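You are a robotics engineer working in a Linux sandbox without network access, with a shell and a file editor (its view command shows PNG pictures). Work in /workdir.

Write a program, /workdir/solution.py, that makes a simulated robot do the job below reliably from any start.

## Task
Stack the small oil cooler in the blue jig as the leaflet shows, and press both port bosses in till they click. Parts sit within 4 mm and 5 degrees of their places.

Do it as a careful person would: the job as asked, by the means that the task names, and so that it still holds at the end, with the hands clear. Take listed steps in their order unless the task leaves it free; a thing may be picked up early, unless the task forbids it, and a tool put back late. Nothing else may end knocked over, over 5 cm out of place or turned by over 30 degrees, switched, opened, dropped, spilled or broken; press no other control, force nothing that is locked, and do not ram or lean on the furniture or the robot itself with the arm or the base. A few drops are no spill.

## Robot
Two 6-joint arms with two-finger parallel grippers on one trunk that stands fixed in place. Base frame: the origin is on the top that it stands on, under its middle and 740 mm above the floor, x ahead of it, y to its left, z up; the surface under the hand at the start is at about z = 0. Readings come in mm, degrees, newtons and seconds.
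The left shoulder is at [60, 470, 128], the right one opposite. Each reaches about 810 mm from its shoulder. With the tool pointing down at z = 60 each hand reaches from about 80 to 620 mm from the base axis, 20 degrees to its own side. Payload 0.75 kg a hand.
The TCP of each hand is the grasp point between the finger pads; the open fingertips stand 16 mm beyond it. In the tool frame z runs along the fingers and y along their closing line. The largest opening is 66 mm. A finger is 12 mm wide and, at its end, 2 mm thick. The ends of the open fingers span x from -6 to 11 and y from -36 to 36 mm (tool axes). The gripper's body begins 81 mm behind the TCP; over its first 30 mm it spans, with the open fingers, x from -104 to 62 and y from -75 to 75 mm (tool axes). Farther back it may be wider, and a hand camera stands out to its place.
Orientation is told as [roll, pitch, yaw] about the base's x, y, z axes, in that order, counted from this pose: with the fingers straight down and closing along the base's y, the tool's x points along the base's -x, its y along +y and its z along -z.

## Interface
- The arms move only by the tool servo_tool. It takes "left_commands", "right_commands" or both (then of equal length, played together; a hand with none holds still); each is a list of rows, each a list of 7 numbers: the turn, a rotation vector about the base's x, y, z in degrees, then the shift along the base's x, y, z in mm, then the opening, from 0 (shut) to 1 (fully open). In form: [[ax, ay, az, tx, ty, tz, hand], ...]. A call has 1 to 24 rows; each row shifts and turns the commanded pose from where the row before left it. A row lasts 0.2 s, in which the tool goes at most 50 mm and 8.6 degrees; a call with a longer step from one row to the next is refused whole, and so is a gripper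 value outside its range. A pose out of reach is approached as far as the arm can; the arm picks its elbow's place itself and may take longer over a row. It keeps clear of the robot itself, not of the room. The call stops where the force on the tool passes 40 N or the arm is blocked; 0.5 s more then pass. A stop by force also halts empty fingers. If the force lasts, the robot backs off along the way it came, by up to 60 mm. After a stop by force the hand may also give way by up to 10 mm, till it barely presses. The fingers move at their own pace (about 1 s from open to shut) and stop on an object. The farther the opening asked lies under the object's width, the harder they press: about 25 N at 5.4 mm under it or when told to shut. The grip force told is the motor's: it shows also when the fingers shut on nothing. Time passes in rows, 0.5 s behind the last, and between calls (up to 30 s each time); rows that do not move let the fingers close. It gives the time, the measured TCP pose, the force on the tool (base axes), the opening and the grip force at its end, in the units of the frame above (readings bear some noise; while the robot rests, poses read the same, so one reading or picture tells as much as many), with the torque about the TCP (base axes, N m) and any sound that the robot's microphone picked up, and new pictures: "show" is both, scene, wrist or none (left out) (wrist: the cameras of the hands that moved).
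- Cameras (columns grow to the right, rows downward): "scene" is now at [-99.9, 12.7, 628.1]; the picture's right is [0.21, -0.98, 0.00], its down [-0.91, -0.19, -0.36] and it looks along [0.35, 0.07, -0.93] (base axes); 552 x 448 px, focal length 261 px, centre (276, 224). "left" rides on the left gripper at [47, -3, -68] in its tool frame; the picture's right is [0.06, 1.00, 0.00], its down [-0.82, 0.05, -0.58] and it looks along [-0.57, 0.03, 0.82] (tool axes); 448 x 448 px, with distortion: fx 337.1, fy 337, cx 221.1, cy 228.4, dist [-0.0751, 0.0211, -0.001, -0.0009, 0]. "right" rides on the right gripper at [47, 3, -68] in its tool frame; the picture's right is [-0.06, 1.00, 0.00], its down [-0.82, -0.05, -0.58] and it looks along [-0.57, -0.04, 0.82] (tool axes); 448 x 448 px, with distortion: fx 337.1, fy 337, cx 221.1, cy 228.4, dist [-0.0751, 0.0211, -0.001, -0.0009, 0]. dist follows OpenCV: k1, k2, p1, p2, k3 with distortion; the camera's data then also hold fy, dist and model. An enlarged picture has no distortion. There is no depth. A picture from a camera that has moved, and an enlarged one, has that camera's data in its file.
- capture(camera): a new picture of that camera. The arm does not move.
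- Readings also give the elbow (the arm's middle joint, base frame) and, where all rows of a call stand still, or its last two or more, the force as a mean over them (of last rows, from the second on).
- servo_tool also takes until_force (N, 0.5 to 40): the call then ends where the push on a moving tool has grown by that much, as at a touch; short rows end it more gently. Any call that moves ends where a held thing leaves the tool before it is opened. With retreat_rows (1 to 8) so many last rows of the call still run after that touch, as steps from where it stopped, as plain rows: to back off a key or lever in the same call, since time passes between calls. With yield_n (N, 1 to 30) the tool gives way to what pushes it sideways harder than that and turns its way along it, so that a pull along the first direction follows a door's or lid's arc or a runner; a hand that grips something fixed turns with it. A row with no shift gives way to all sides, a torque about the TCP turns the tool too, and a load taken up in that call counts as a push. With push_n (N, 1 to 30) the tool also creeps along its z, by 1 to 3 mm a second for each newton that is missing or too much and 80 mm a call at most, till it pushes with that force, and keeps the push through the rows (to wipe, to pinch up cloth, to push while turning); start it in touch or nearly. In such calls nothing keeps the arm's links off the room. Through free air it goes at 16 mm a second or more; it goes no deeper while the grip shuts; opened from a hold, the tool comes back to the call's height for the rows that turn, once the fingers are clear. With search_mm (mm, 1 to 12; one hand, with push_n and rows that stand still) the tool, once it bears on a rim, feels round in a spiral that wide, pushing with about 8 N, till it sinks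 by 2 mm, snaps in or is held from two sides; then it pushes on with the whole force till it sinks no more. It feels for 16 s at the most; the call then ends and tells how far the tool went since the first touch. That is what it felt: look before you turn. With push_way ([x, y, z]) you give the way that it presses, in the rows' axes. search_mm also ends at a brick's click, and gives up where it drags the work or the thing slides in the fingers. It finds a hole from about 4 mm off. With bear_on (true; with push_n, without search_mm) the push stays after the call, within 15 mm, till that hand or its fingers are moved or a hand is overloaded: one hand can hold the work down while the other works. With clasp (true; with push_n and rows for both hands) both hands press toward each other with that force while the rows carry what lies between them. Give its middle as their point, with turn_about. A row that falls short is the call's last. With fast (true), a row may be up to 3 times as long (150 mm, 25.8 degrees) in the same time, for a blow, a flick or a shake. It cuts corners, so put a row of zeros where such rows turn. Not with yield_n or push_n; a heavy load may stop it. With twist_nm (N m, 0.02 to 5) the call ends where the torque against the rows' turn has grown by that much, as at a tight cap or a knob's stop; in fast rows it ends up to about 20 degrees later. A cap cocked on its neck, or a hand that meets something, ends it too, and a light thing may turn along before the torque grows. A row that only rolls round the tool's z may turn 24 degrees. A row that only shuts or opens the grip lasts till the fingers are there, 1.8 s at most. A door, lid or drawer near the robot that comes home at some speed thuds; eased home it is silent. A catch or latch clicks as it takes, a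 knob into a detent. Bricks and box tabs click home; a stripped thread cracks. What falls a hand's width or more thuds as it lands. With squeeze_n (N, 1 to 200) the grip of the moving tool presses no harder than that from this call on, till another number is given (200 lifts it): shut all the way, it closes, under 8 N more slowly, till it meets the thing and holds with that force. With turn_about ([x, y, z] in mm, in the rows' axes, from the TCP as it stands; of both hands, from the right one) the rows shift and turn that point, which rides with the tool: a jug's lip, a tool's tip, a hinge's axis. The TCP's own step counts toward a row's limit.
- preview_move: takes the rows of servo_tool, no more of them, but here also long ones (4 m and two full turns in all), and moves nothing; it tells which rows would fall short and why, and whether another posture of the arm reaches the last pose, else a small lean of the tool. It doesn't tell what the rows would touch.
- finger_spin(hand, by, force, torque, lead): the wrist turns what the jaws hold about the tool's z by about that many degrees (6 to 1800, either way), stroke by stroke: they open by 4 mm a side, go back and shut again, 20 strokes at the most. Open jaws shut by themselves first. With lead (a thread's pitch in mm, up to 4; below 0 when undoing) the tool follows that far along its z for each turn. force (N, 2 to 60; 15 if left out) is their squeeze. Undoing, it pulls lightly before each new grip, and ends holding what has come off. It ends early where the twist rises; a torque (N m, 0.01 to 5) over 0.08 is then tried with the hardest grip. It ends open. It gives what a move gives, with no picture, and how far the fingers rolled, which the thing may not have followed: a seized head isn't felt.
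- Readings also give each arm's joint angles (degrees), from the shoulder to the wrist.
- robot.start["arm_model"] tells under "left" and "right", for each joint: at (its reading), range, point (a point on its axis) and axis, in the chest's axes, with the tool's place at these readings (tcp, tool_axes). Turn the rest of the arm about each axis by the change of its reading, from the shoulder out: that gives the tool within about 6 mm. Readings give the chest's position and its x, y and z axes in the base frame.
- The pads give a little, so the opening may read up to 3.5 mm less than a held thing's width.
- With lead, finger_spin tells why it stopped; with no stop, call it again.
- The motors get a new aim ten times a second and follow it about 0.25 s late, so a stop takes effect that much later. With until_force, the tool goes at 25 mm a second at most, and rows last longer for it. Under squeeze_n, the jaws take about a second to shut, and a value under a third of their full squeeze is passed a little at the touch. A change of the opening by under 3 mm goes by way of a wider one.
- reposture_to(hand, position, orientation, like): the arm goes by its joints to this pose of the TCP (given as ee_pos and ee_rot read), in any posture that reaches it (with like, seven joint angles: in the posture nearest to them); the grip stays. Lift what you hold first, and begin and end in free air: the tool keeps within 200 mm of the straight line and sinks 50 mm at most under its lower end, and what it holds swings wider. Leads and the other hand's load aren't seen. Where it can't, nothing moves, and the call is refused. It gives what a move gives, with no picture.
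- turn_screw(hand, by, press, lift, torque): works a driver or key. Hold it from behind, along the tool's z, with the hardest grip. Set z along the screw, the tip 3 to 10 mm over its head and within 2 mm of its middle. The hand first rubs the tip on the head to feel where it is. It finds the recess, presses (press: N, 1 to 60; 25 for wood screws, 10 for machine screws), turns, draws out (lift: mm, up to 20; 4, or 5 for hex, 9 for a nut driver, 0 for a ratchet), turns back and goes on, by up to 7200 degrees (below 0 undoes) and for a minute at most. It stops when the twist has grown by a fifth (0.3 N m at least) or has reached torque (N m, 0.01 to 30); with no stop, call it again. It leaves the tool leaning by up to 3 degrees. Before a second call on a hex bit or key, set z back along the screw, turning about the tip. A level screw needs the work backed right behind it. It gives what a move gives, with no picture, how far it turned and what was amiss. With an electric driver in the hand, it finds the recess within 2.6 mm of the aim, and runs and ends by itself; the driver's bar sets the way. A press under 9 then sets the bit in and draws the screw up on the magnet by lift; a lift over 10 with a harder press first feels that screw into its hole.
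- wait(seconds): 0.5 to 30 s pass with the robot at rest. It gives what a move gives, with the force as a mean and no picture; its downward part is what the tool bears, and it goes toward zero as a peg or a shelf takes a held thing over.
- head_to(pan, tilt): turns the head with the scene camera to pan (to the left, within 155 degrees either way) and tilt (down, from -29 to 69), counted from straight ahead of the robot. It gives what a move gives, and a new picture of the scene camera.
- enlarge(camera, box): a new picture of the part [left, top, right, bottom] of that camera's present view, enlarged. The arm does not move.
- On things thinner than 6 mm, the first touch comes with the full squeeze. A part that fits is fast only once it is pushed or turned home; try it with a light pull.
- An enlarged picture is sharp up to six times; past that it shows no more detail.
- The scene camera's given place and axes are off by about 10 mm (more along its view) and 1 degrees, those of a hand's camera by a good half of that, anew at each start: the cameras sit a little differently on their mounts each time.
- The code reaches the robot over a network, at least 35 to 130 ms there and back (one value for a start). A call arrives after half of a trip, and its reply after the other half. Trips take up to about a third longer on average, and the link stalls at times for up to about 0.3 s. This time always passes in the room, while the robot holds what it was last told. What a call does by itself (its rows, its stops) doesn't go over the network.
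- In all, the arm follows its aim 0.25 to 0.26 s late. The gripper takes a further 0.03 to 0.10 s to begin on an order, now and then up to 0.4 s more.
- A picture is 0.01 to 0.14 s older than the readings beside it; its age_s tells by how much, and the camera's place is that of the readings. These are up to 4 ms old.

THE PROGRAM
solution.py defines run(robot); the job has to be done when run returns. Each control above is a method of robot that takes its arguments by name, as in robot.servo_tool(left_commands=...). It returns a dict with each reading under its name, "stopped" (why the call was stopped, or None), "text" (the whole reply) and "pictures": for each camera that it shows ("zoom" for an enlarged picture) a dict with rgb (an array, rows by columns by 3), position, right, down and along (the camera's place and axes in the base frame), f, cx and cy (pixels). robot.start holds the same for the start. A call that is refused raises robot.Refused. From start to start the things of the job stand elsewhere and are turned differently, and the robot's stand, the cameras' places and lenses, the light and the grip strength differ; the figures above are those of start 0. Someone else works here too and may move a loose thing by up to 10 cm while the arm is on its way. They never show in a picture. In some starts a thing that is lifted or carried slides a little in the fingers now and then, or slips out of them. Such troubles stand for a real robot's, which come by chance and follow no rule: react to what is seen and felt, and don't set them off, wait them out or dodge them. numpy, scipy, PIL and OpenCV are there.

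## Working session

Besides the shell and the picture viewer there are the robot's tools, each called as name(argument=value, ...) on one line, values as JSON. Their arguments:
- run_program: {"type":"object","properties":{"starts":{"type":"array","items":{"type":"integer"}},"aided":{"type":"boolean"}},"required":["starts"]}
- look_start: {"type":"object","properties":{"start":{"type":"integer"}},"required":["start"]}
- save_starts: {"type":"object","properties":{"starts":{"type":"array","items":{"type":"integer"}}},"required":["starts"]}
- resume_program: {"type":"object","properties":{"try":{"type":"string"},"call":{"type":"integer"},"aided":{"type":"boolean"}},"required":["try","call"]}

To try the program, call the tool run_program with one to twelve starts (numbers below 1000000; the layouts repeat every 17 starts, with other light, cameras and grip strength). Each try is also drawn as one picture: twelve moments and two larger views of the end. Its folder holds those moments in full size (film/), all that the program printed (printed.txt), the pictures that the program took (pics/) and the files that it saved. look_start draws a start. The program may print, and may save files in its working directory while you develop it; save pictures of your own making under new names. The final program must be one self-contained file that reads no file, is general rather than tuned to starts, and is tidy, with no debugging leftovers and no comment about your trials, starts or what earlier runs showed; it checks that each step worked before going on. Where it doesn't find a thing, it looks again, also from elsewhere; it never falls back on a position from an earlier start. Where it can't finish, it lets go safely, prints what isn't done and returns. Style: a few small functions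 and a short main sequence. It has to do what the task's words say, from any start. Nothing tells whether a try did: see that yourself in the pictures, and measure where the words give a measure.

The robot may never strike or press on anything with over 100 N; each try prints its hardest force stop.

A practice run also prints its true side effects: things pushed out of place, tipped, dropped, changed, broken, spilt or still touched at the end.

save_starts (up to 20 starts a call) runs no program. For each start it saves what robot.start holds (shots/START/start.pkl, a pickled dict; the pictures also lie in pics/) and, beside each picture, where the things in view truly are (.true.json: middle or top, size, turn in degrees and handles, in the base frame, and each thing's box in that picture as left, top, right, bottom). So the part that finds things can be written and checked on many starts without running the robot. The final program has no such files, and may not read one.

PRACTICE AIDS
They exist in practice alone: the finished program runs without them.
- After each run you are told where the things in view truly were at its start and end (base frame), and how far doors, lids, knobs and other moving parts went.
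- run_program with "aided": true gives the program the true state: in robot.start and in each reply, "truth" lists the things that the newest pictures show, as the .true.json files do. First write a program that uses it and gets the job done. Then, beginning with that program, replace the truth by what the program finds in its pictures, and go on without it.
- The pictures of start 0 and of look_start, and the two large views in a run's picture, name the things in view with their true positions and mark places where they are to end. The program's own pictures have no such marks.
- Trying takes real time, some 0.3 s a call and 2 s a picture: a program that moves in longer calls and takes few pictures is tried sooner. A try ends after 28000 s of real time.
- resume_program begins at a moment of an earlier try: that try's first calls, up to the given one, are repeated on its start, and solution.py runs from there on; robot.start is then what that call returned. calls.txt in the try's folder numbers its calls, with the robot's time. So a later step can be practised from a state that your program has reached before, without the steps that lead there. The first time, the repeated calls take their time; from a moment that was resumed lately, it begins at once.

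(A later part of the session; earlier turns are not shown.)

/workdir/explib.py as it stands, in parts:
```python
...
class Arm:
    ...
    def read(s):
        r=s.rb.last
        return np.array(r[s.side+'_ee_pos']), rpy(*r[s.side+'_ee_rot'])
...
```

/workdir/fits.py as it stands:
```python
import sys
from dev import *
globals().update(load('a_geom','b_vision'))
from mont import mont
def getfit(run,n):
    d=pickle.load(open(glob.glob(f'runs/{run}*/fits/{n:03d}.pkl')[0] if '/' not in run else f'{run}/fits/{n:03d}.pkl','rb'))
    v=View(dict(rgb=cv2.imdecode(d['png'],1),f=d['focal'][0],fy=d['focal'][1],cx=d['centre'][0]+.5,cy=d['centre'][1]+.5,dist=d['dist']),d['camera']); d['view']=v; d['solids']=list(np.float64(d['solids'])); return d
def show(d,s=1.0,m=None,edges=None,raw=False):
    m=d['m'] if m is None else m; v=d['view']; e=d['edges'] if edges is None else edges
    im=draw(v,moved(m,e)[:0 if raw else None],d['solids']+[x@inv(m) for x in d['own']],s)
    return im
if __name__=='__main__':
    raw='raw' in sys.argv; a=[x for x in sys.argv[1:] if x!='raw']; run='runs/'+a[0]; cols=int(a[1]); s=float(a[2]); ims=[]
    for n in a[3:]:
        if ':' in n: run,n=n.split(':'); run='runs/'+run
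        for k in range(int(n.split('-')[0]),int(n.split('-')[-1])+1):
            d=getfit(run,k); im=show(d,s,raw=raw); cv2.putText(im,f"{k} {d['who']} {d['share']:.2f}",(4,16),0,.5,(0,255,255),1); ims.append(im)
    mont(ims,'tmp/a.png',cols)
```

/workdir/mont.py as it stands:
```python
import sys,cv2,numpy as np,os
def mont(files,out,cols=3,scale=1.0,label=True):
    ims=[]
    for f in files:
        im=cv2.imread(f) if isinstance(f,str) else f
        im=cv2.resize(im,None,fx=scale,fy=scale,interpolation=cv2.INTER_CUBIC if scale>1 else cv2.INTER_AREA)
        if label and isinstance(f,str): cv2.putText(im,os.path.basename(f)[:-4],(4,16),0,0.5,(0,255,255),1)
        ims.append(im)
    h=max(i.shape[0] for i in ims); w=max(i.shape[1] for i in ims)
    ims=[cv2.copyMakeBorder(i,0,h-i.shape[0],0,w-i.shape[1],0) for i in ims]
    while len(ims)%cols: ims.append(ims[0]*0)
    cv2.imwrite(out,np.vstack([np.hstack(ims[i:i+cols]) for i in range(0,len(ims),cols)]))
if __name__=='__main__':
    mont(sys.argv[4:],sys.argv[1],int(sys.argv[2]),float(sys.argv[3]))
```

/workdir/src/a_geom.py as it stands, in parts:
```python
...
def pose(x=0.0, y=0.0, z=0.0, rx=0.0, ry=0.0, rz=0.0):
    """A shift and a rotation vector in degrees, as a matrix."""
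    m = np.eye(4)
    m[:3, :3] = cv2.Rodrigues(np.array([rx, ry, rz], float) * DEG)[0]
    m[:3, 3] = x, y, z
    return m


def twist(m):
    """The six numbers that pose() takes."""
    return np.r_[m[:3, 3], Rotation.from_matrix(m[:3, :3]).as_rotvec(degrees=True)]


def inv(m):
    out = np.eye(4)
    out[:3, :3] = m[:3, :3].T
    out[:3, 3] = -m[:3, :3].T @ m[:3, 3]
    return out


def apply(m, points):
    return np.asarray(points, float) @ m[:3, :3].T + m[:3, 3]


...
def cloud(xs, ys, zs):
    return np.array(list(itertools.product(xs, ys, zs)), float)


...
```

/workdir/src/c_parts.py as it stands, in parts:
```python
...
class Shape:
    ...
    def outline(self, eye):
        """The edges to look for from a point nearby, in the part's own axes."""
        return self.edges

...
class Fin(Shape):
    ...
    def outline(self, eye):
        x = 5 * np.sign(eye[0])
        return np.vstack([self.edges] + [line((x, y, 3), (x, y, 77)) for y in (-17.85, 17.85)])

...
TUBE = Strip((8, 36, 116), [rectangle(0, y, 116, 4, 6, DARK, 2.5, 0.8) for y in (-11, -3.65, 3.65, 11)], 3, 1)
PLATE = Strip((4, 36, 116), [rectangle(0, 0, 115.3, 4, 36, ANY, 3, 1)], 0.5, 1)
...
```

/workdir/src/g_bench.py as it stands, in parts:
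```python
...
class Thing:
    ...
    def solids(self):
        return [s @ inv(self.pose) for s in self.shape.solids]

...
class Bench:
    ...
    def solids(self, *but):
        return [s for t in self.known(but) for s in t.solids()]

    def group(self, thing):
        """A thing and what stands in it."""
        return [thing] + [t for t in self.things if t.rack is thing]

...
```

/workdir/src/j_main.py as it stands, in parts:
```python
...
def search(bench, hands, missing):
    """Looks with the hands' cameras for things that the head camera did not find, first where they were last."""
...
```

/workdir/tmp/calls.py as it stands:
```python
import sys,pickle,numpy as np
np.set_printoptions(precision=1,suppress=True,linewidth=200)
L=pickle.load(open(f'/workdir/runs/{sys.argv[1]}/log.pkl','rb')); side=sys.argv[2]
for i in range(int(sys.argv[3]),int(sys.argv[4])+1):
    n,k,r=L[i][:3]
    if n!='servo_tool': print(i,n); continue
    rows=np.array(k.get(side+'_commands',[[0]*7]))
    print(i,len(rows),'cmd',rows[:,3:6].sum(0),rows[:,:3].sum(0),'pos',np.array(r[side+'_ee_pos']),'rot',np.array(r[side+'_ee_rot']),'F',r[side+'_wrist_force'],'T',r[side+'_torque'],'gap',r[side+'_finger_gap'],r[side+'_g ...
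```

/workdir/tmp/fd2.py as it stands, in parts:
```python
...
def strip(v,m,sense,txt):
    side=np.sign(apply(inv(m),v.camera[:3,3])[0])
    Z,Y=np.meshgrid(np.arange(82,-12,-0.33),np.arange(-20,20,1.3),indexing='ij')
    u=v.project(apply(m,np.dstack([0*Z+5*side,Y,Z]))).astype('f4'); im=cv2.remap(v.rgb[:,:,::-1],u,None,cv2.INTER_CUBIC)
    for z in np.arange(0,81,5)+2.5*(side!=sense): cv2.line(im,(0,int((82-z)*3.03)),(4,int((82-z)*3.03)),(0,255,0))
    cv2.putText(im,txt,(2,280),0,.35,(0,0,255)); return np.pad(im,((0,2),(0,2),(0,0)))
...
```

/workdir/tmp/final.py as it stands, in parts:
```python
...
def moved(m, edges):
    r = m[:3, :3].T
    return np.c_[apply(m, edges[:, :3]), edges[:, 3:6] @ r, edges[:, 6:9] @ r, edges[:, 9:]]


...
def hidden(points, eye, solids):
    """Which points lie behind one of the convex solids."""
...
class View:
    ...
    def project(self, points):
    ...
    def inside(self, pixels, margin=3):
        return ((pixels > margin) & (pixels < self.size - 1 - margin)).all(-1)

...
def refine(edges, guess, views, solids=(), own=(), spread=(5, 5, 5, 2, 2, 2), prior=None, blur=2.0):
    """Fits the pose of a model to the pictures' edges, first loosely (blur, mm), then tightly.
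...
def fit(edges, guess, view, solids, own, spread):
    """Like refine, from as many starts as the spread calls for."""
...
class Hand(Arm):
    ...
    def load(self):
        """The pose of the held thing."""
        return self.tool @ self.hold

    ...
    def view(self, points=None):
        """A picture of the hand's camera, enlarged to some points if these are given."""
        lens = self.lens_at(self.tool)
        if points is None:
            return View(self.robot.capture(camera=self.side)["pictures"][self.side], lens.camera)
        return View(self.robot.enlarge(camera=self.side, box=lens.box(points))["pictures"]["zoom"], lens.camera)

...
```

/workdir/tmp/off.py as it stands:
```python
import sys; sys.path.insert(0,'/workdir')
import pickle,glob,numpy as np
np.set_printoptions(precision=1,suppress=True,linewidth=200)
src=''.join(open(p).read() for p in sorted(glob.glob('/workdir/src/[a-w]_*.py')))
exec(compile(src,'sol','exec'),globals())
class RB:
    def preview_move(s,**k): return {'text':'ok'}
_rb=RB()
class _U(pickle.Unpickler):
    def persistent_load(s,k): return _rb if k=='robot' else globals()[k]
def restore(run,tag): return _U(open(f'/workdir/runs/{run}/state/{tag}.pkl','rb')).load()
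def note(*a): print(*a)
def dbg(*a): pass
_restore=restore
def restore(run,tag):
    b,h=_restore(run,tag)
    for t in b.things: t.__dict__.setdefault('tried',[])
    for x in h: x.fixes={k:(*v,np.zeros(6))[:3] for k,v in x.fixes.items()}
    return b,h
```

View /workdir/tmp/a.png

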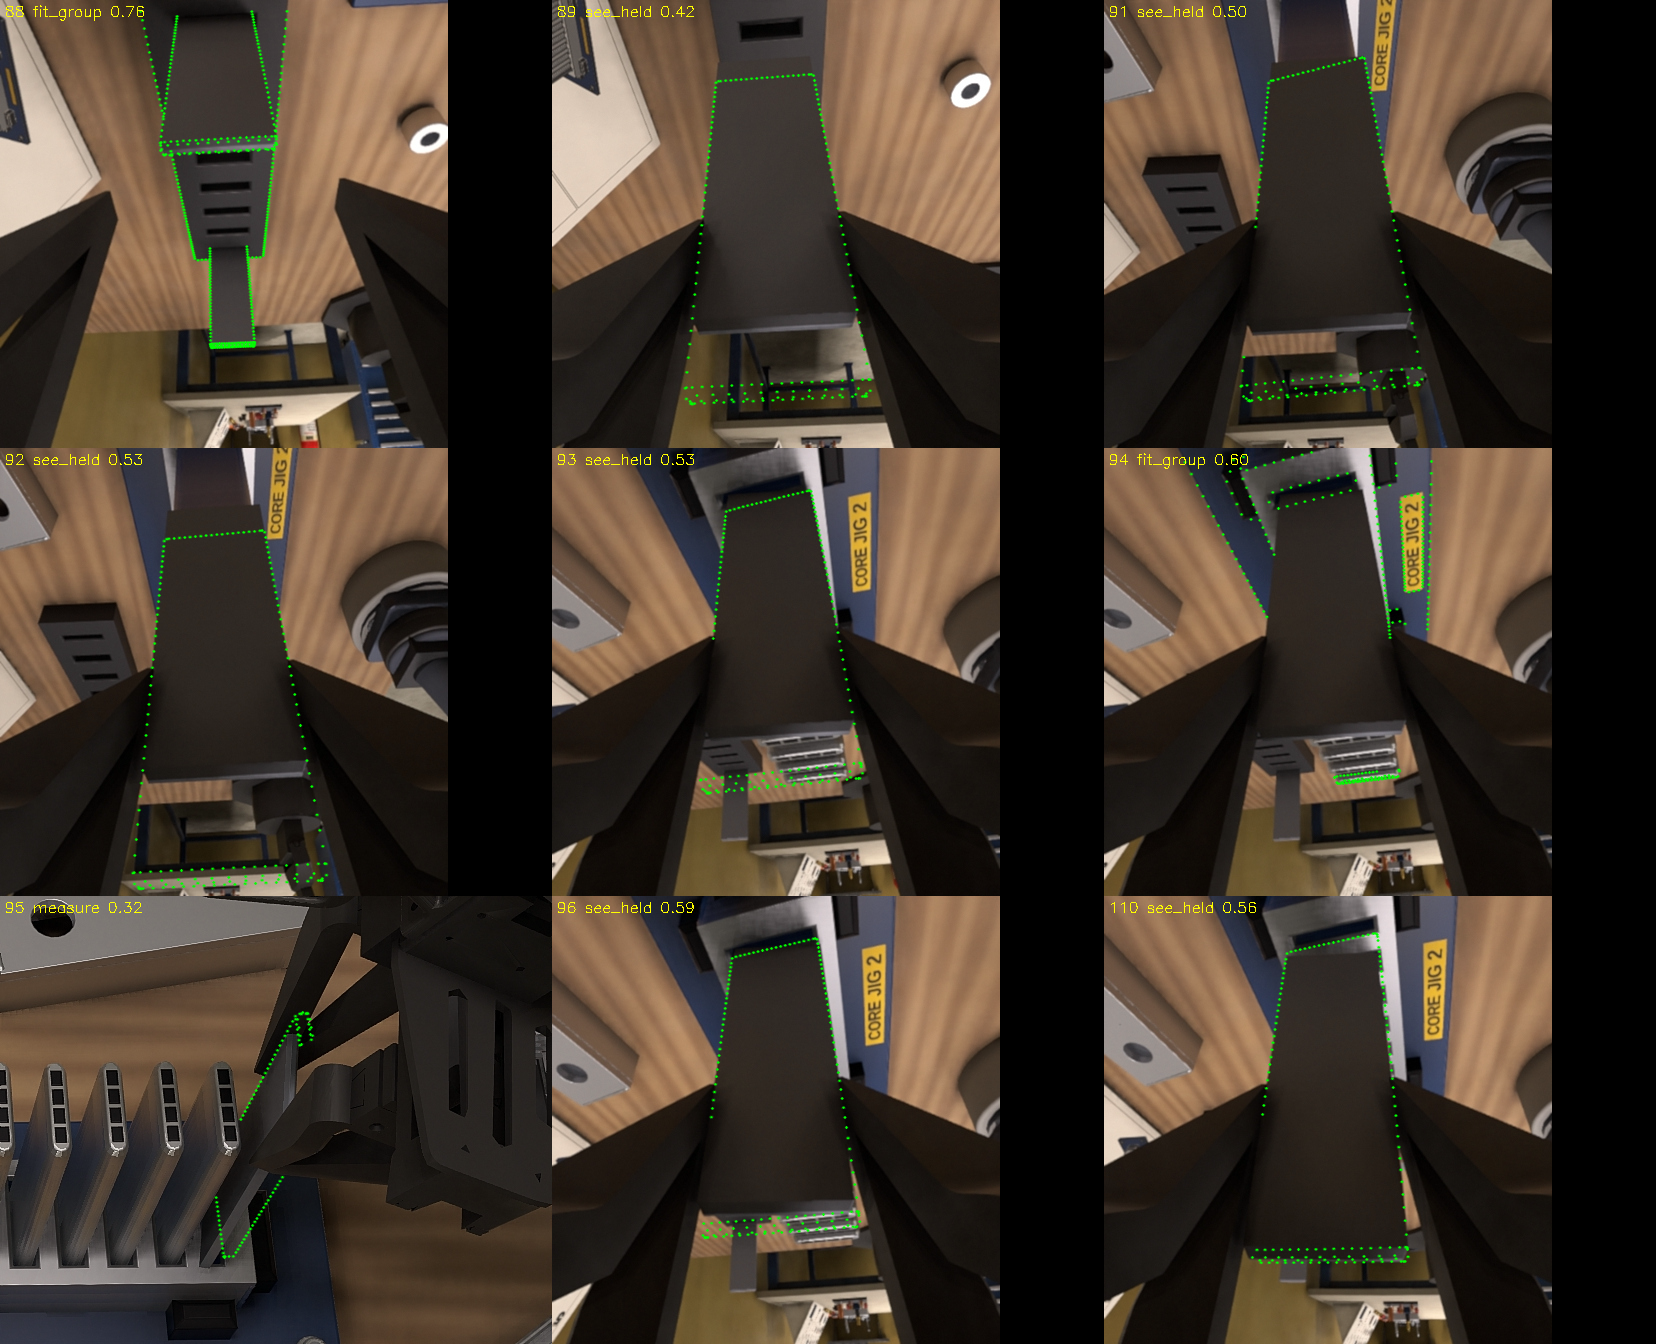

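```bash
cd /workdir && cat > tmp/v4.py <<'E'
import sys,re,os; sys.path.insert(0,'/workdir')
exec(open('/workdir/tmp/off.py').read())
import fits as F
from mont import mont
np.set_printoptions(precision=1,suppress=True,linewidth=200)
ims=[]
for n in (89,90):
    d=F.getfit('046_start116',n); v=d['view']; v.__class__=View; R=[]
    for x in (-6,0,6):
      for z in range(-24,13,4):
        m,s,_=refine(np.float64(d['edges']),d['guess']@pose(x,0,z),[v],d['solids'],d['own'],(6,1,10,1,3,3),d['guess'],2.5)
        R.append((round(s,2),x,z,twist(inv(d['guess'])@m),m))
    R.sort(key=lambda r:-r[0])
    for r in R[:8]: print(n,*r[:4])
    ims.append(F.show(d,1,R[0][4]))
mont(ims,'tmp/a.png',3)
E
python3 tmp/v4.py; python3 tmp/calls.py 046_start116 right 277 283 | cut -c1-250
cat > tmp/sl.py <<'E'
import glob,re,sys,numpy as np
num=lambda s:[float(x) for x in re.findall(r'-?\d+\.?\d*(?:e-?\d+)?',s)]
for log in sorted(sum((glob.glob(f'runs/{r}_start*/log.txt') for r in sys.argv[1:]),[])):
    L=[l for l in open(log) if 'scan' not in l]; name=''; low=False
    for i,l in enumerate(L):
        if ' == ' in l: name=' '.join(l.split()[2:6]); low=False
        if 'lowered' in l: low=True
        if 'see_held' in l and not low:
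            v=num(l.split('see_held')[1]); 
            if max(abs(v[1]),abs(v[3]))>3.5 or abs(v[5])>4.5: print(log.split('/')[1],name,l[:90].strip())
E
python3 tmp/sl.py 039 040 042 044 046 | cut -c1-150 | head -90
```

```text
89 0.64 6 -20 [  0.6  -0.6 -14.9  -0.6  -0.4  -0.2]
89 0.64 6 -16 [  0.6  -0.6 -14.9  -0.6  -0.4  -0.2]
89 0.59 0 4 [ 0.  -0.4  4.9 -0.5 -0.8 -0.6]
89 0.59 0 12 [ 0.  -0.4  4.9 -0.5 -0.8 -0.6]
89 0.59 6 4 [ 0.1 -0.4  4.9 -0.5 -0.8 -0.7]
89 0.56 -6 -16 [  0.3  -0.6 -16.    0.5   4.3   2.1]
89 0.56 -6 -12 [  0.4  -0.6 -16.1   0.5   4.3   2.1]
89 0.56 0 -20 [  0.3  -0.6 -16.1   0.5   4.3   2.1]
90 0.65 -6 -16 [  0.3   0.  -14.7  -0.1  -0.1  -0.8]
90 0.65 -6 -12 [  0.3   0.  -14.7  -0.1  -0.1  -0.8]
90 0.65 0 -20 [  0.3   0.  -14.7  -0.1  -0.1  -0.8]
90 0.65 0 -16 [  0.3   0.  -14.7  -0.1  -0.1  -0.8]
90 0.65 6 -24 [  0.3   0.  -14.7  -0.1  -0.1  -0.8]
90 0.65 6 -20 [  0.3   0.  -14.7  -0.1  -0.1  -0.8]
90 0.65 6 -16 [  0.3   0.  -14.7  -0.1  -0.1  -0.8]
90 0.57 6 4 [ 0.7 -0.   4.9 -0.1  0.7  0.9]
277 6 cmd [ 0.5 -3.8 -4.8] [ 1.1 -0.5 -0.2] pos [303.2  11.8 134.6] rot [ -4.3 -17.1  95. ] F [0.8, 1.1, -1.7] T [0.13, -0.11, -0.02] gap 53.9 0.1 
278 4 cmd [-1.3 -0.   4. ] [0.2 0.1 0. ] pos [301.6  10.9 138.1] rot [ -4.  -17.3  95. ] F [1.6, 4.6, -0.1] T [-0.14, 0.1, 0.03] gap 53.9 0.0 
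279 10 cmd [ -0.7   1.6 -58.2] [-0.3  0.3  0.6] pos [300.2  11.6  92.4] rot [ -4.4 -18.1  95.8] F [-2.3, -2.8, 0.1] T [0.11, -0.05, -0.05] gap 53.9 0.1 
280 4 cmd [ 1.7  0.2 -2.2] [-0.1 -0.1 -0.5] pos [301.4  11.8  89.4] rot [ -4.4 -18.   95.2] F [-1.5, -1.8, 0.3] T [0.1, -0.01, -0.03] gap 53.9 0.1 
281 1 cmd [0. 0. 0.] [0. 0. 0.] pos [301.4  11.8  89.4] rot [ -4.4 -18.   95.2] F [-1.3, -1.8, -0.5] T [0.13, -0.07, 0.0] gap 35.2 29.7 
282 12 cmd [  1.8  -2.5 140.1] [ 0.  -0.2 -2. ] pos [304.8  11.  227.7] rot [ -4.7 -17.6  93.3] F [0.4, 1.0, 0.8] T [-0.12, 0.12, 0.02] gap 35.2 30.0 
283 enlarge
039_start49 tube 4 left 0.0 176   fit059 see_held 0.5 [ 3.7  0.3 -3.6 -0.8  1.1 -4.2] [0.8 0.3 1.  0.3 0.8 1.6]
039_start49 side plate 1 left 270   fit094 see_held 0.76 [ 0.2 -0.  -3.9 -0.6  0.9 -0.4] [0.7 0.2 0.5 0.3 0.4 1.3]
039_start49 fin strip 6 right 382   fit127 see_held 0.89 [-0.2  0.7 -4.6  0.  -1.6  0.4] [0.5 0.2 0.8 0.4 1.  0.8]
039_start49 fin strip 5 right 433   fit140 see_held 0.85 [-0.6  0.5 -4.2  0.1 -2.8 -0.4] [0.6 0.3 1.  0.5 1.2 1.4]
039_start52 side plate 2 left 301   fit105 see_held 0.67 [ 0.3  0.2 -4.   0.5 -0.1  0.3] [0.7 0.3 1.  0.4 0.5 1.1]
039_start53 tube 4 left 10.0 212   fit054 see_held 0.44 [ 0.6  0.4 -3.8 -0.   3.6 -0.1] [0.9 0.3 0.7 0.4 0.6 0.9]
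039_start53 side plate 1 right 318   fit092 see_held 0.56 [-0.7  0.5 -6.4  0.3 -0.7  0.4] [1.3 0.3 0.5 0.4 1.5 2.6]
039_start53 fin strip 2 right 610   fit185 see_held 0.83 [ 0.4 -0.2 -9.5 -0.2 -1.2  0.4] [1.  0.3 1.  0.5 1.5 1.7]
039_start55 side plate 2 left 382   fit142 see_held 0.58 [-0.1 -0.   3.9  0.   0.4  0.1] [0.4 0.2 0.7 0.4 0.4 1.2]
039_start55 header plate right -10.0 659   fit224 see_held 0.76 [-0.3 -0.1 -5.6 -0.   0.9 -0. ] [0.2 0.1 0.4 0.5 0.4 0.2]
039_start56 fin strip 7 right 392   fit128 see_held 0.62 [ -0.4  -0.1 -12.6   0.2  -0.4  -0.1] [0.8 0.3 1.3 0.6 1.3 1.4]
040_start59 boss 1 left 20.0 799   fit230 see_held 0.42 [ 0.6  0.8  2.5 -0.2 -5.9  1. ] [1.2 0.4 1.2 1.  3.  8.1]
040_start65 side plate 1 right 311   fit091 see_held 0.68 [ 1.5 -0.2  6.3  0.1  0.4  1.3] [1.2 0.3 0.3 0.4 0.9 1.9]
040_start68 fin strip 3 right 544   fit161 see_held 0.82 [-1.1 -0.1 -3.6  0.4 -1.7  0.8] [0.6 0.3 1.1 0.5 1.2 1.4]
042_start84 lower tank left 10.0 57   fit009 see_held 0.45 [-0.9  0.4 -0.3  0.2  5.7 -0.6] [0.6 0.4 0.6 0.7 0.5 0.4]
042_start88 lower tank left 0.0 74   fit009 see_held 0.55 [-0.6 -0.  -4.   0.2  0.7 -0.1] [0.5 0.3 0.7 0.8 0.6 0.4]
042_start88 lower tank left 0.0 74   fit010 see_held 0.63 [-0.1 -0.1 -4.8  0.2  0.2  0. ] [0.2 0.2 0.4 0.8 0.4 0.3]
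042_start88 fin strip 5 right 430   fit136 see_held 0.85 [-0.   0.4 -4.3 -0.8 -1.5  0.3] [0.5 0.2 0.7 0.4 1.  0.8]
042_start88 header plate right 0.0 600   fit179 see_held 0.76 [-0.3 -0.  -6.3  0.   0.1  0.1] [0.2 0.2 0.4 0.8 0.4 0.3]
042_start89 header plate right -10.0 668   fit218 see_held 0.76 [-0.5 -0.1 -5.7 -0.   0.3 -0. ] [0.2 0.1 0.4 0.5 0.4 0.2]
042_start91 lower tank left -10.0 60   fit010 see_held 0.53 [-0.  -0.1 -3.9  0.1  0.1 -0.1] [0.2 0.3 0.5 0.8 0.5 0.4]
042_start91 tube 3 left 10.0 242   fit080 see_held 0.77 [-0.5 -0.1 -4.6  0.1 -1.5  0.1] [0.6 0.2 0.5 0.3 0.5 1.5]
042_start93 side plate 2 left 351   fit101 see_held 0.67 [-0.  -0.1 -4.2 -0.2 -0.  -0.1] [0.4 0.2 0.6 0.3 0.4 1.1]
042_start93 side plate 2 left 351   fit102 see_held 0.66 [ 0.1 -0.1 -4.4 -0.2  0.1 -0.1] [0.5 0.2 0.6 0.3 0.4 1.1]
044_start105 tube 5 left 0.0 259   fit102 see_held 0.69 [ 0.6 -0.3  6.2  0.1  1.2 -0.3] [0.4 0.2 0.3 0.3 0.4 1.1]
044_start105 tube 6 left 0.0 288   fit114 see_held 0.72 [-0.6  0.2  4.3 -0.3  0.  -0.4] [0.3 0.2 0.3 0.3 0.4 1. ]
044_start96 fin strip 3 right 476   fit161 see_held 0.49 [-1.8 -0.4  2.1 -0.5 -4.8  0.1] [0.6 0.4 1.4 0.7 1.1 0.9]
044_start97 side plate 2 left 298   fit107 see_held 0.6 [-0.3 -0.  -4.5 -0.  -0.9  0.1] [0.4 0.2 0.6 0.3 0.4 1.3]
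044_start97 side plate 2 left 298   fit108 see_held 0.6 [-0.1 -0.  -4.7 -0.  -0.8  0.2] [0.4 0.2 0.6 0.3 0.4 1.2]
044_start97 fin strip 6 right 382   fit133 see_held 0.89 [-1.   0.5 -4.5  0.1 -1.   0.2] [0.5 0.3 0.8 0.5 0.9 0.8]
046_start106 header plate right -10.0 603   fit187 see_held 0.76 [-0.1  0.  -4.3  0.   0.7  0. ] [0.2 0.1 0.3 0.5 0.3 0.2]
046_start106 boss 2 left 20.0 679   fit212 see_held 0.88 [-0.4 -0.7 -4.4 -0.1  0.3 -0. ] [0.8 0.2 0.8 0.9 1.4 1. ]
046_start109 side plate 2 left 339   fit116 see_held 0.63 [ 0.1  0.  -6.4  0.  -0.9 -0.1] [0.5 0.2 0.5 0.3 0.4 1.2]
046_start109 side plate 2 left 339   fit117 see_held 0.63 [ 0.4 -0.  -6.7  0.1 -0.7 -0.1] [0.5 0.2 0.6 0.3 0.4 1.1]
046_start113 tube 1 left 0.0 115   fit025 see_held 0.73 [-0.8 -0.1 -6.7  0.1 -2.1  0.1] [0.5 0.2 0.7 0.3 0.4 1.2]
046_start113 tube 1 left 0.0 115   fit026 see_held 0.6 [-0.2 -0.1 -8.2 -0.  -0.2  1. ] [0.6 0.2 0.8 0.3 0.5 1.4]
046_start113 tube 4 left 0.0 206   fit062 see_held 0.5 [ 2.  -0.1 -3.8 -0.3  0.4 -4.1] [0.8 0.2 0.9 0.3 0.6 1.4]
046_start114 tube 4 left 0.0 209   fit062 see_held 0.67 [-0.3  0.2  4.2 -0.1  0.3 -0.6] [0.5 0.2 0.5 0.3 0.5 1.1]
046_start114 tube 5 left 0.0 241   fit074 see_held 0.66 [ 1.8 -0.6  4.9  0.2  4.1 -0.9] [0.5 0.2 0.5 0.3 0.4 1.1]
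046_start114 tube 6 left 0.0 267   fit083 see_held 0.41 [ 3.9 -0.5 -1.5  0.8  0.5 -0.1] [0.7 0.4 0.9 0.5 0.6 0.9]
046_start114 tube 6 left 0.0 270   fit086 see_held 0.68 [ 5.3  0.2  4.8  0.1  2.5 -0.7] [0.4 0.2 0.4 0.3 0.4 1.2]
046_start114 side plate 2 left 334   fit110 see_held 0.58 [ 0.7  0.3  3.7 -0.2  1.2  0.1] [0.6 0.3 0.7 0.4 0.6 1.2]
046_start115 side plate 1 right 351   fit096 see_held 0.68 [ 0.2 -0.1 -3.9 -0.2  0.   0.4] [0.7 0.3 0.3 0.3 0.6 2.2]
046_start116 lower tank left 10.0 54   fit009 see_held 0.44 [-0.9  0.3 -0.2  0.   4.9 -0.1] [0.5 0.2 0.4 0.7 0.3 0.3]
046_start116 side plate 1 right 286   fit092 see_held 0.53 [ 0.5 -0.   6.3 -0.1  0.5  0.8] [0.8 0.2 0.3 0.3 1.1 2.5]
```

View /workdir/tmp/a.png

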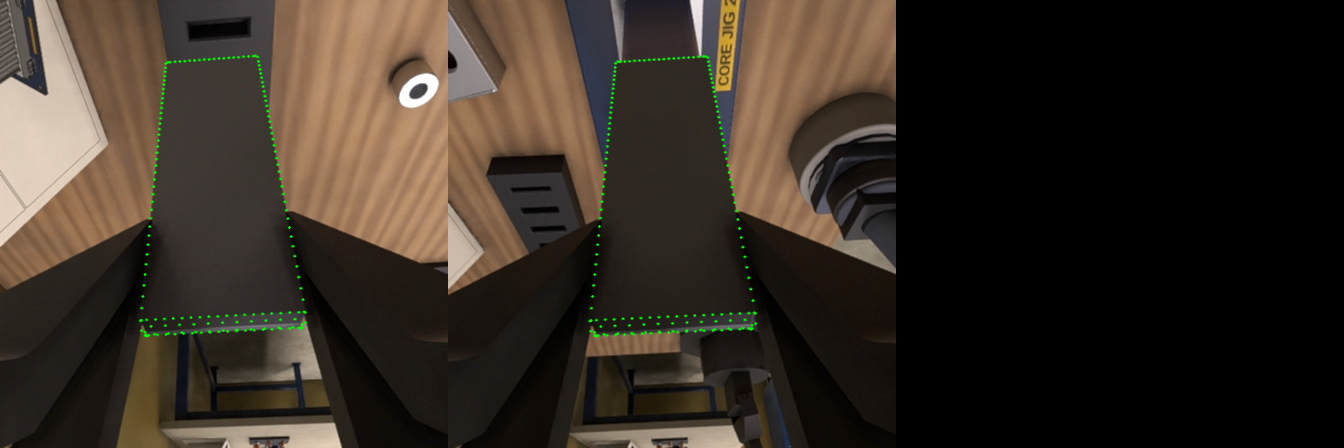

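```bash
cd /workdir && cat > tmp/hb.py <<'E'
# data set: held strips, with the hold of the last hover as truth
import sys,re,os; sys.path.insert(0,'/workdir')
exec(open('/workdir/tmp/off.py').read())
D=[]
def part(d,shape):
    o=np.array(d['own'][0]); s=shape.solids[0]; t=(o[:,3]-s[:,3])[[0,2,4]]
    return d['m']@pose(*-t), d['guess']@pose(*-t), t
for log in sorted(sum((glob.glob(f'runs/{r}_start*/log.txt') for r in '039 040 042 044 046'.split()),[])):
    L=[l for l in open(log) if 'scan' not in l]; run=log.split('/')[1]
    ks=[i for i,l in enumerate(L) if ' == ' in l]+[len(L)]
    for a,b in zip(ks,ks[1:]):
        B=L[a:b]; name=B[0].split()[2]
        if name not in('tube','side') or not any('placed' in l for l in B): continue
        k=[i for i,l in enumerate(B) if 'lowered' in l]
        if len(k)!=2: continue
        shape=TUBE if name=='tube' else PLATE
        S=[(int(l.split()[0]),int(re.search(r'fit(\d+)',l).group(1))) for l in B[:k[0]] if 'see_held' in l]
        first={}
        for c,n in S: first.setdefault(c,n)
        ld=lambda n: pickle.load(open(f'runs/{run}/fits/{n:03d}.pkl','rb'))
        last=ld(S[-1][1]); rel=inv(last['camera'])@part(last,shape)[0]
        for stage,n in enumerate(list(first.values())[:3]):
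            d=ld(n); m,g,t=part(d,shape)
            D.append(dict(run=run,n=n,stage=stage,name=name,truth=d['camera']@rel,guess=g,t=t,share=last['share']))
pickle.dump(D,open('tmp/hb.pkl','wb')); print(len(D))
np.set_printoptions(precision=1,suppress=True,linewidth=200)
for name in('tube','side'):
  for st in range(3):
    E=np.array([twist(inv(d['guess']@pose(*d['t']))@d['truth']@pose(*d['t'])) for d in D if d['stage']==st and d['name']==name]); print(name,st,len(E),E.mean(0),E.std(0),E.min(0),E.max(0))
  print(np.percentile([d['share']*100 for d in D if d['name']==name],[0,1,10,50,90]))
E
python3 tmp/hb.py
```

```text
1368
tube 0 344 [ 1.4 -0.  -0.5 -0.1  1.5 -0.3] [0.8 0.5 1.3 0.4 0.6 2.1] [ -0.5  -1.5  -7.8  -1.4  -0.5 -13.9] [ 5.3  1.3  5.8  0.9  4.2 12.4]
tube 1 344 [ 0.1 -0.  -0.1  0.   0.1 -0.2] [0.4 0.1 0.9 0.1 0.5 2. ] [ -0.9  -1.   -6.7  -0.7  -2.4 -13.9] [ 5.3  0.7  6.2  0.7  4.2 11.9]
tube 2 344 [ 0.   0.  -0.1  0.   0.1 -0. ] [0.1 0.1 0.1 0.1 0.2 0. ] [-0.7 -0.3 -0.7 -0.2 -0.6 -0.2] [0.5 0.4 0.8 0.5 0.6 0.1]
[56.6 61.4 67.9 73.7 78.5]
side 0 112 [ 0.1 -0.1 -1.3  0.1  1.1  0.1] [1.2 0.5 1.6 0.3 1.3 0.2] [-2.4 -1.2 -7.1 -0.6 -3.2 -1.2] [4.1 1.4 2.7 1.3 3.9 1.2]
side 1 112 [ 0.2 -0.  -0.6 -0.  -0.2  0.1] [0.3 0.2 1.3 0.2 0.8 0.2] [-0.6 -0.6 -6.5 -0.9 -4.1 -1.2] [1.7 1.4 3.5 1.  1.3 1. ]
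side 2 112 [ 0.2 -0.  -0.1 -0.  -0.   0. ] [0.2 0.1 0.3 0.1 0.3 0. ] [-0.2 -0.2 -1.1 -0.3 -1.6 -0.1] [0.9 0.7 1.6 0.9 2.1 0.2]
[38.7 41.  51.1 59.7 68.9]
```

```bash
cd /workdir && cat > tmp/hb2.py <<'E'
import sys,re,os; sys.path.insert(0,'/workdir')
os.environ['OMP_NUM_THREADS']='1'
exec(open('/workdir/tmp/off.py').read())
import fits as F
cv2.setNumThreads(1)
D=pickle.load(open('tmp/hb.pkl','rb')); rng=np.random.default_rng(0)
J=[]
for i,d in enumerate(D):
    if d['stage']<2 and (d['name']=='side' or (i//3)%4==0):
        for dz in (None,rng.uniform(5,24)): J.append((i,dz))
def flaw(shape,m,view,solids):
    x=np.sign(apply(inv(m),view.camera[:3,3])[0])*shape.size[0]/2
    pts=apply(m,cloud([x],(-6,0,6),np.arange(5,111.,.5)))
    px=view.project(pts); ok=view.inside(px)&~hidden(pts,view.camera[:3,3],solids)
    lab=cv2.remap(cv2.GaussianBlur(view.lab,(0,0),1),px.astype('f4')[None],None,cv2.INTER_LINEAR)[0].reshape(3,-1,3); ok=ok.reshape(3,-1)
    step=np.linalg.norm(lab[:,4:]-lab[:,:-4],axis=2)*(ok[:,4:]&ok[:,:-4])
    return np.median(step.max(1))
SP=[(0,(1,.5,1,.5,1,.5)),(0,(2,1,2,1,2.5,1)),(0,(2,1,2.3,1,5,9)),(0,(4,1,5,1,3,3)),(16,(2,1,5,1,3,3)),(16,(3,1,5,1,3,3))]
def job(j):
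    i,dz=j; D_=D[i]; d=F.getfit('runs/'+D_['run'],D_['n']); v=d['view']; v.__class__=View
    shape=TUBE if D_['name']=='tube' else PLATE; g=D_['guess']; T=D_['truth']; t=D_['t'].copy()
    if dz is not None:
        g=g@pose(z=dz+apply(inv(g),apply(T,t))[2]-t[2]); t[2]-=dz
    pads=pose(*t); eye=apply(inv(g),v.camera[:3,3]); edges,own=moved(inv(pads),shape.outline(eye)),[s@pads for s in shape.solids]
    out=[]
    for drop,sp in SP:
        m,s,_=fit(edges,g@pads@pose(z=-drop),v,d['solids'],own,sp); m=m@inv(pads)
        out.append(np.r_[s,flaw(shape,m,v,d['solids']),twist(inv(T@pose(z=76))@m@pose(z=76))])
    return i,dz,np.array(out),np.r_[0,0,twist(inv(T@pose(z=76))@g@pose(z=76))]
from multiprocessing import Pool
print(len(J)); R=Pool(2).map(job,J,8); pickle.dump(R,open('tmp/hb2.pkl','wb'))
E
time python3 tmp/hb2.py; cat > tmp/hb3.py <<'E'
import pickle,numpy as np
np.set_printoptions(precision=2,suppress=True,linewidth=200)
D=pickle.load(open('tmp/hb.pkl','rb')); R=pickle.load(open('tmp/hb2.pkl','rb'))
for name in('tube','side'):
    A=np.vstack([r[2] for r in R if D[r[0]]['name']==name]); good=abs(A[:,4])<2; bad=A[:,4]>5; low=A[:,4]<-5
    for tag,k in(('good',good),('high',bad),('low',low)): print(name,tag,k.sum(),'share',np.percentile(A[k,0],[1,10,50,90,99]),'flaw',np.percentile(A[k,1],[1,10,50,90,99,100]))
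def rule(order,pen,margin2,stop=.75):
    def f(o,g):
        best,pick,base=.35,g,.35
        for k,i in enumerate(order):
            if best<stop:
                s=o[i,0]-pen(o[i,1])
                if s>best+(.06 if k<2 else margin2) and s>base+.06:
                    best,pick=s,o[i]
                    if k==0: base=s
        return pick
    return f
none=lambda f:0
for tag,f in dict(old=rule([0,2,3],none,.06),wide=rule([0,2,3,4],none,.06),wide0=rule([0,2,3,4],none,0),wide5=rule([0,2,3,5],none,0),
   **{f'pen{t}_{p}_{k}':rule([0,2,3,k],lambda f,t=t,p=p:p*(f>t),.06) for t in (10,15,25) for p in (.1,.2) for k in (4,5)}).items():
    out=[]
    for name in('tube','side'):
      for st in (0,1):
        for sl in (0,1):
            E=np.array([f(r[2],r[3]) for r in R if D[r[0]]['name']==name and D[r[0]]['stage']==st and (r[1] is not None)==sl]); out.append(f"{name}{st}{'s' if sl else ' '} {(abs(E[:,4])>3.5).sum():3d}/{len(E)}")
    print(tag.ljust(14),' | '.join(out))
E
python3 tmp/hb3.py
```

```text
772
tube good 1083 share [0.52 0.64 0.71 0.77 0.83] flaw [ 3.09  3.46  4.05  4.75 11.16 41.32]
tube high 481 share [0.24 0.33 0.45 0.56 0.61] flaw [ 16.98  44.4   73.01 107.93 130.8  143.75]
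tube low 228 share [0.31 0.38 0.47 0.56 0.61] flaw [ 3.13  3.49  4.12  7.39 48.72 60.83]
side good 1482 share [0.51 0.61 0.68 0.75 0.78] flaw [ 2.66  3.2   4.03  5.37 35.57 88.6 ]
side high 718 share [0.27 0.35 0.46 0.58 0.64] flaw [  4.5   24.98  62.44  90.19 123.59 144.06]
side low 105 share [0.3  0.34 0.41 0.55 0.67] flaw [  2.69   3.59  13.12  47.32  81.88 103.75]
old            tube0    0/81 | tube0s  35/81 | tube1    0/81 | tube1s  44/81 | side0    5/112 | side0s  66/112 | side1    1/112 | side1s  70/112
wide           tube0    0/81 | tube0s   2/81 | tube1    0/81 | tube1s   1/81 | side0    5/112 | side0s  18/112 | side1    1/112 | side1s  15/112
wide0          tube0    0/81 | tube0s   2/81 | tube1    0/81 | tube1s   1/81 | side0    5/112 | side0s  13/112 | side1    2/112 | side1s   9/112
wide5          tube0    0/81 | tube0s   0/81 | tube1    0/81 | tube1s   0/81 | side0    6/112 | side0s  14/112 | side1    2/112 | side1s   9/112
pen10_0.1_4    tube0    0/81 | tube0s   0/81 | tube1    0/81 | tube1s   0/81 | side0    6/112 | side0s  12/112 | side1    1/112 | side1s   8/112
pen10_0.1_5    tube0    0/81 | tube0s   0/81 | tube1    0/81 | tube1s   0/81 | side0    6/112 | side0s  12/112 | side1    1/112 | side1s   6/112
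pen10_0.2_4    tube0    0/81 | tube0s   0/81 | tube1    0/81 | tube1s   1/81 | side0    6/112 | side0s  12/112 | side1    1/112 | side1s  12/112
pen10_0.2_5    tube0    0/81 | tube0s   0/81 | tube1    0/81 | tube1s   0/81 | side0    6/112 | side0s  12/112 | side1    1/112 | side1s   9/112
pen15_0.1_4    tube0    0/81 | tube0s   0/81 | tube1    0/81 | tube1s   0/81 | side0    6/112 | side0s  12/112 | side1    1/112 | side1s   8/112
pen15_0.1_5    tube0    0/81 | tube0s   0/81 | tube1    0/81 | tube1s   0/81 | side0    6/112 | side0s  13/112 | side1    1/112 | side1s   6/112
pen15_0.2_4    tube0    0/81 | tube0s   0/81 | tube1    0/81 | tube1s   0/81 | side0    6/112 | side0s  12/112 | side1    1/112 | side1s  12/112
pen15_0.2_5    tube0    0/81 | tube0s   0/81 | tube1    0/81 | tube1s   0/81 | side0    6/112 | side0s  13/112 | side1    1/112 | side1s   9/112
pen25_0.1_4    tube0    0/81 | tube0s   0/81 | tube1    0/81 | tube1s   0/81 | side0    6/112 | side0s  12/112 | side1    1/112 | side1s   8/112
pen25_0.1_5    tube0    0/81 | tube0s   0/81 | tube1    0/81 | tube1s   0/81 | side0    6/112 | side0s  13/112 | side1    1/112 | side1s   6/112
pen25_0.2_4    tube0    0/81 | tube0s   0/81 | tube1    0/81 | tube1s   0/81 | side0    6/112 | side0s  12/112 | side1    1/112 | side1s  11/112
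pen25_0.2_5    tube0    0/81 | tube0s   0/81 | tube1    0/81 | tube1s   0/81 | side0    6/112 | side0s  13/112 | side1    1/112 | side1s   8/112
real	3m1.294s
user	5m55.563s
sys	0m2.632s
```

```bash
cd /workdir && cat >> tmp/hb3.py <<'E'
f=rule([0,2,3,5],lambda f:.1*(f>15),.06)
for r in R:
    d=D[r[0]]; p=f(r[2],r[3])
    if abs(p[4])>3.5 and d['stage']==1: print(d['run'],d['n'],r[1],d['share'].round(2),'pick',p[:5]); print(r[2][[0,2,3,4,5]][:,[0,1,2,4,6]].T)
E
python3 tmp/hb3.py | tail -44
```

```text
pen25_0.2_4    tube0    0/81 | tube0s   0/81 | tube1    0/81 | tube1s   0/81 | side0    6/112 | side0s  12/112 | side1    1/112 | side1s  11/112
pen25_0.2_5    tube0    0/81 | tube0s   0/81 | tube1    0/81 | tube1s   0/81 | side0    6/112 | side0s  13/112 | side1    1/112 | side1s   8/112
039_start52 103 7.855309871001943 0.52 pick [ 0.67  3.1  -0.02 -0.04 -4.91]
[[ 0.38  0.56  0.62  0.67  0.67]
 [64.75  6.53  6.61  3.09  3.1 ]
 [-1.26 -0.78 -0.3  -0.06 -0.02]
 [ 7.36  1.13 -0.98 -4.86 -4.91]
 [ 0.57 -0.36 -0.23 -0.66 -0.64]]
039_start55 140 23.90683359947116 0.62 pick [ 0.57  5.01 -0.21  0.01  4.09]
[[ 0.37  0.41  0.42  0.53  0.57]
 [62.86 71.24 64.14  5.35  5.01]
 [-0.13 -1.55 -0.36 -0.22 -0.21]
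 [23.66 21.57 16.44  5.62  4.09]
 [ 0.13 -0.26  2.48  0.61  0.48]]
040_start63 107 6.25556743775742 0.58 pick [ 0.62  3.37 -0.02 -0.02 -4.06]
[[ 0.47  0.56  0.58  0.62  0.62]
 [21.23  5.15  4.27  3.37  3.37]
 [-0.25 -0.61 -0.21 -0.02 -0.02]
 [ 6.    0.91 -0.09 -4.05 -4.06]
 [ 0.69 -0.09  0.19 -0.22 -0.22]]
040_start68 105 20.631419323448537 0.57 pick [ 0.49  4.5  -0.19 -0.02  5.33]
[[ 0.38  0.42  0.4   0.48  0.49]
 [51.93 45.66 47.59  2.71  4.5 ]
 [ 0.12 -0.32 -0.46 -1.44 -0.19]
 [21.   17.85 14.   -1.19  5.33]
 [ 0.8   3.02  2.41  3.77  0.71]]
042_start92 109 11.042330369070163 0.56 pick [ 0.57  4.08 -1.8  -1.06  7.19]
[[ 0.48  0.57  0.6   0.6   0.6 ]
 [44.82  4.08  3.26  3.33  3.34]
 [-0.67 -1.8  -0.04  0.12  0.15]
 [11.15  7.19  0.13 -0.12 -0.16]
 [ 1.28 -0.05 -0.11 -0.    0.01]]
044_start97 106 None 0.55 pick [ 0.61  4.32 -0.08 -0.11 -4.52]
[[ 0.55  0.61  0.61  0.61  0.61]
 [ 6.55  4.32  4.21  4.12  4.12]
 [ 0.07 -0.08  0.06  0.21  0.21]
 [-0.02 -4.52 -4.77 -5.01 -5.01]
 [-0.05 -1.   -0.88 -0.77 -0.77]]
044_start97 106 16.083080891546043 0.55 pick [ 0.6   4.22  0.06 -0.1  -4.77]
[[ 0.38  0.5   0.45  0.6   0.6 ]
 [64.23 80.89 63.47  4.23  4.22]
 [ 0.05  5.13 -0.1   0.06  0.06]
 [15.64 18.47  4.65 -4.77 -4.77]
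 [-0.45  8.5   0.62 -0.88 -0.88]]
```

```bash
cd /workdir && cat > tmp/hb4.py <<'E'
exec(open('tmp/hb3.py').read().split('none=')[0].split("for name in('tube','side'):")[0]+'def rule'+open('tmp/hb3.py').read().split('def rule')[1].split('none=')[0])
none=lambda f:0; pen=lambda f:.1*(f>15)
for tag,f in dict(old=rule([0,2,3],none,.06),wide=rule([0,2,3,5],none,.06),wide0=rule([0,2,3,5],none,0),pen=rule([0,2,3,5],pen,.06),pen0=rule([0,2,3,5],pen,0),pen03=rule([0,2,3,5],pen,0.03),pen04=rule([0,2,3,4],pen,0),lift=rule([1,5],pen,0),lift2=rule([1,3,5],pen,0)).items():
    out=[]
    for name in('tube','side'):
      for st in (0,1):
        for sl in (0,1):
            E=np.array([f(r[2],r[3]) for r in R if D[r[0]]['name']==name and D[r[0]]['stage']==st and (r[1] is not None)==sl]); out.append(f"{name}{st}{'s' if sl else ' '} {(E[:,4]>3.5).sum():2d} {(abs(E[:,4])>6.5).sum():2d} x{(abs(E[:,2]-76*E[:,6]*np.pi/180)>2.5).sum():2d}")
    print(tag.ljust(7),'|'.join(out))
E
python3 tmp/hb4.py
```

```text
old     tube0   0  0 x 1|tube0s 35 33 x 6|tube1   0  0 x 0|tube1s 44 39 x13|side0   3  0 x 0|side0s 66 48 x17|side1   0  0 x 1|side1s 70 57 x21
wide    tube0   0  0 x 1|tube0s  1  1 x 0|tube1   0  0 x 0|tube1s  0  0 x 4|side0   3  1 x 0|side0s 16  7 x 4|side1   0  0 x 1|side1s  9  6 x 5
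wide0   tube0   0  0 x 0|tube0s  0  0 x 1|tube1   0  0 x 0|tube1s  0  0 x 3|side0   3  1 x 0|side0s 12  5 x 3|side1   0  0 x 0|side1s  5  2 x 2
pen     tube0   0  0 x 1|tube0s  0  0 x 1|tube1   0  0 x 0|tube1s  0  0 x 4|side0   3  1 x 0|side0s 11  2 x 4|side1   0  0 x 1|side1s  3  1 x 0
pen0    tube0   0  0 x 0|tube0s  0  0 x 1|tube1   0  0 x 0|tube1s  0  0 x 3|side0   3  1 x 0|side0s  9  2 x 4|side1   0  0 x 0|side1s  2  0 x 0
pen03   tube0   0  0 x 0|tube0s  0  0 x 1|tube1   0  0 x 0|tube1s  0  0 x 3|side0   3  1 x 0|side0s 11  2 x 4|side1   0  0 x 1|side1s  2  0 x 0
pen04   tube0   0  0 x 0|tube0s  0  0 x 6|tube1   0  0 x 0|tube1s  0  0 x 4|side0   3  1 x 0|side0s  9  3 x 4|side1   0  0 x 0|side1s  2  0 x 2
lift    tube0   0  0 x 0|tube0s  0  0 x 1|tube1   0  0 x 1|tube1s  0  1 x 4|side0   3  1 x 5|side0s  8  1 x 2|side1   1  0 x 2|side1s  2  0 x 0
lift2   tube0   0  0 x 0|tube0s  0  0 x 1|tube1   0  0 x 1|tube1s  0  0 x 4|side0   4  1 x 2|side0s  9  2 x 3|side1   1  0 x 0|side1s  2  0 x 0
```

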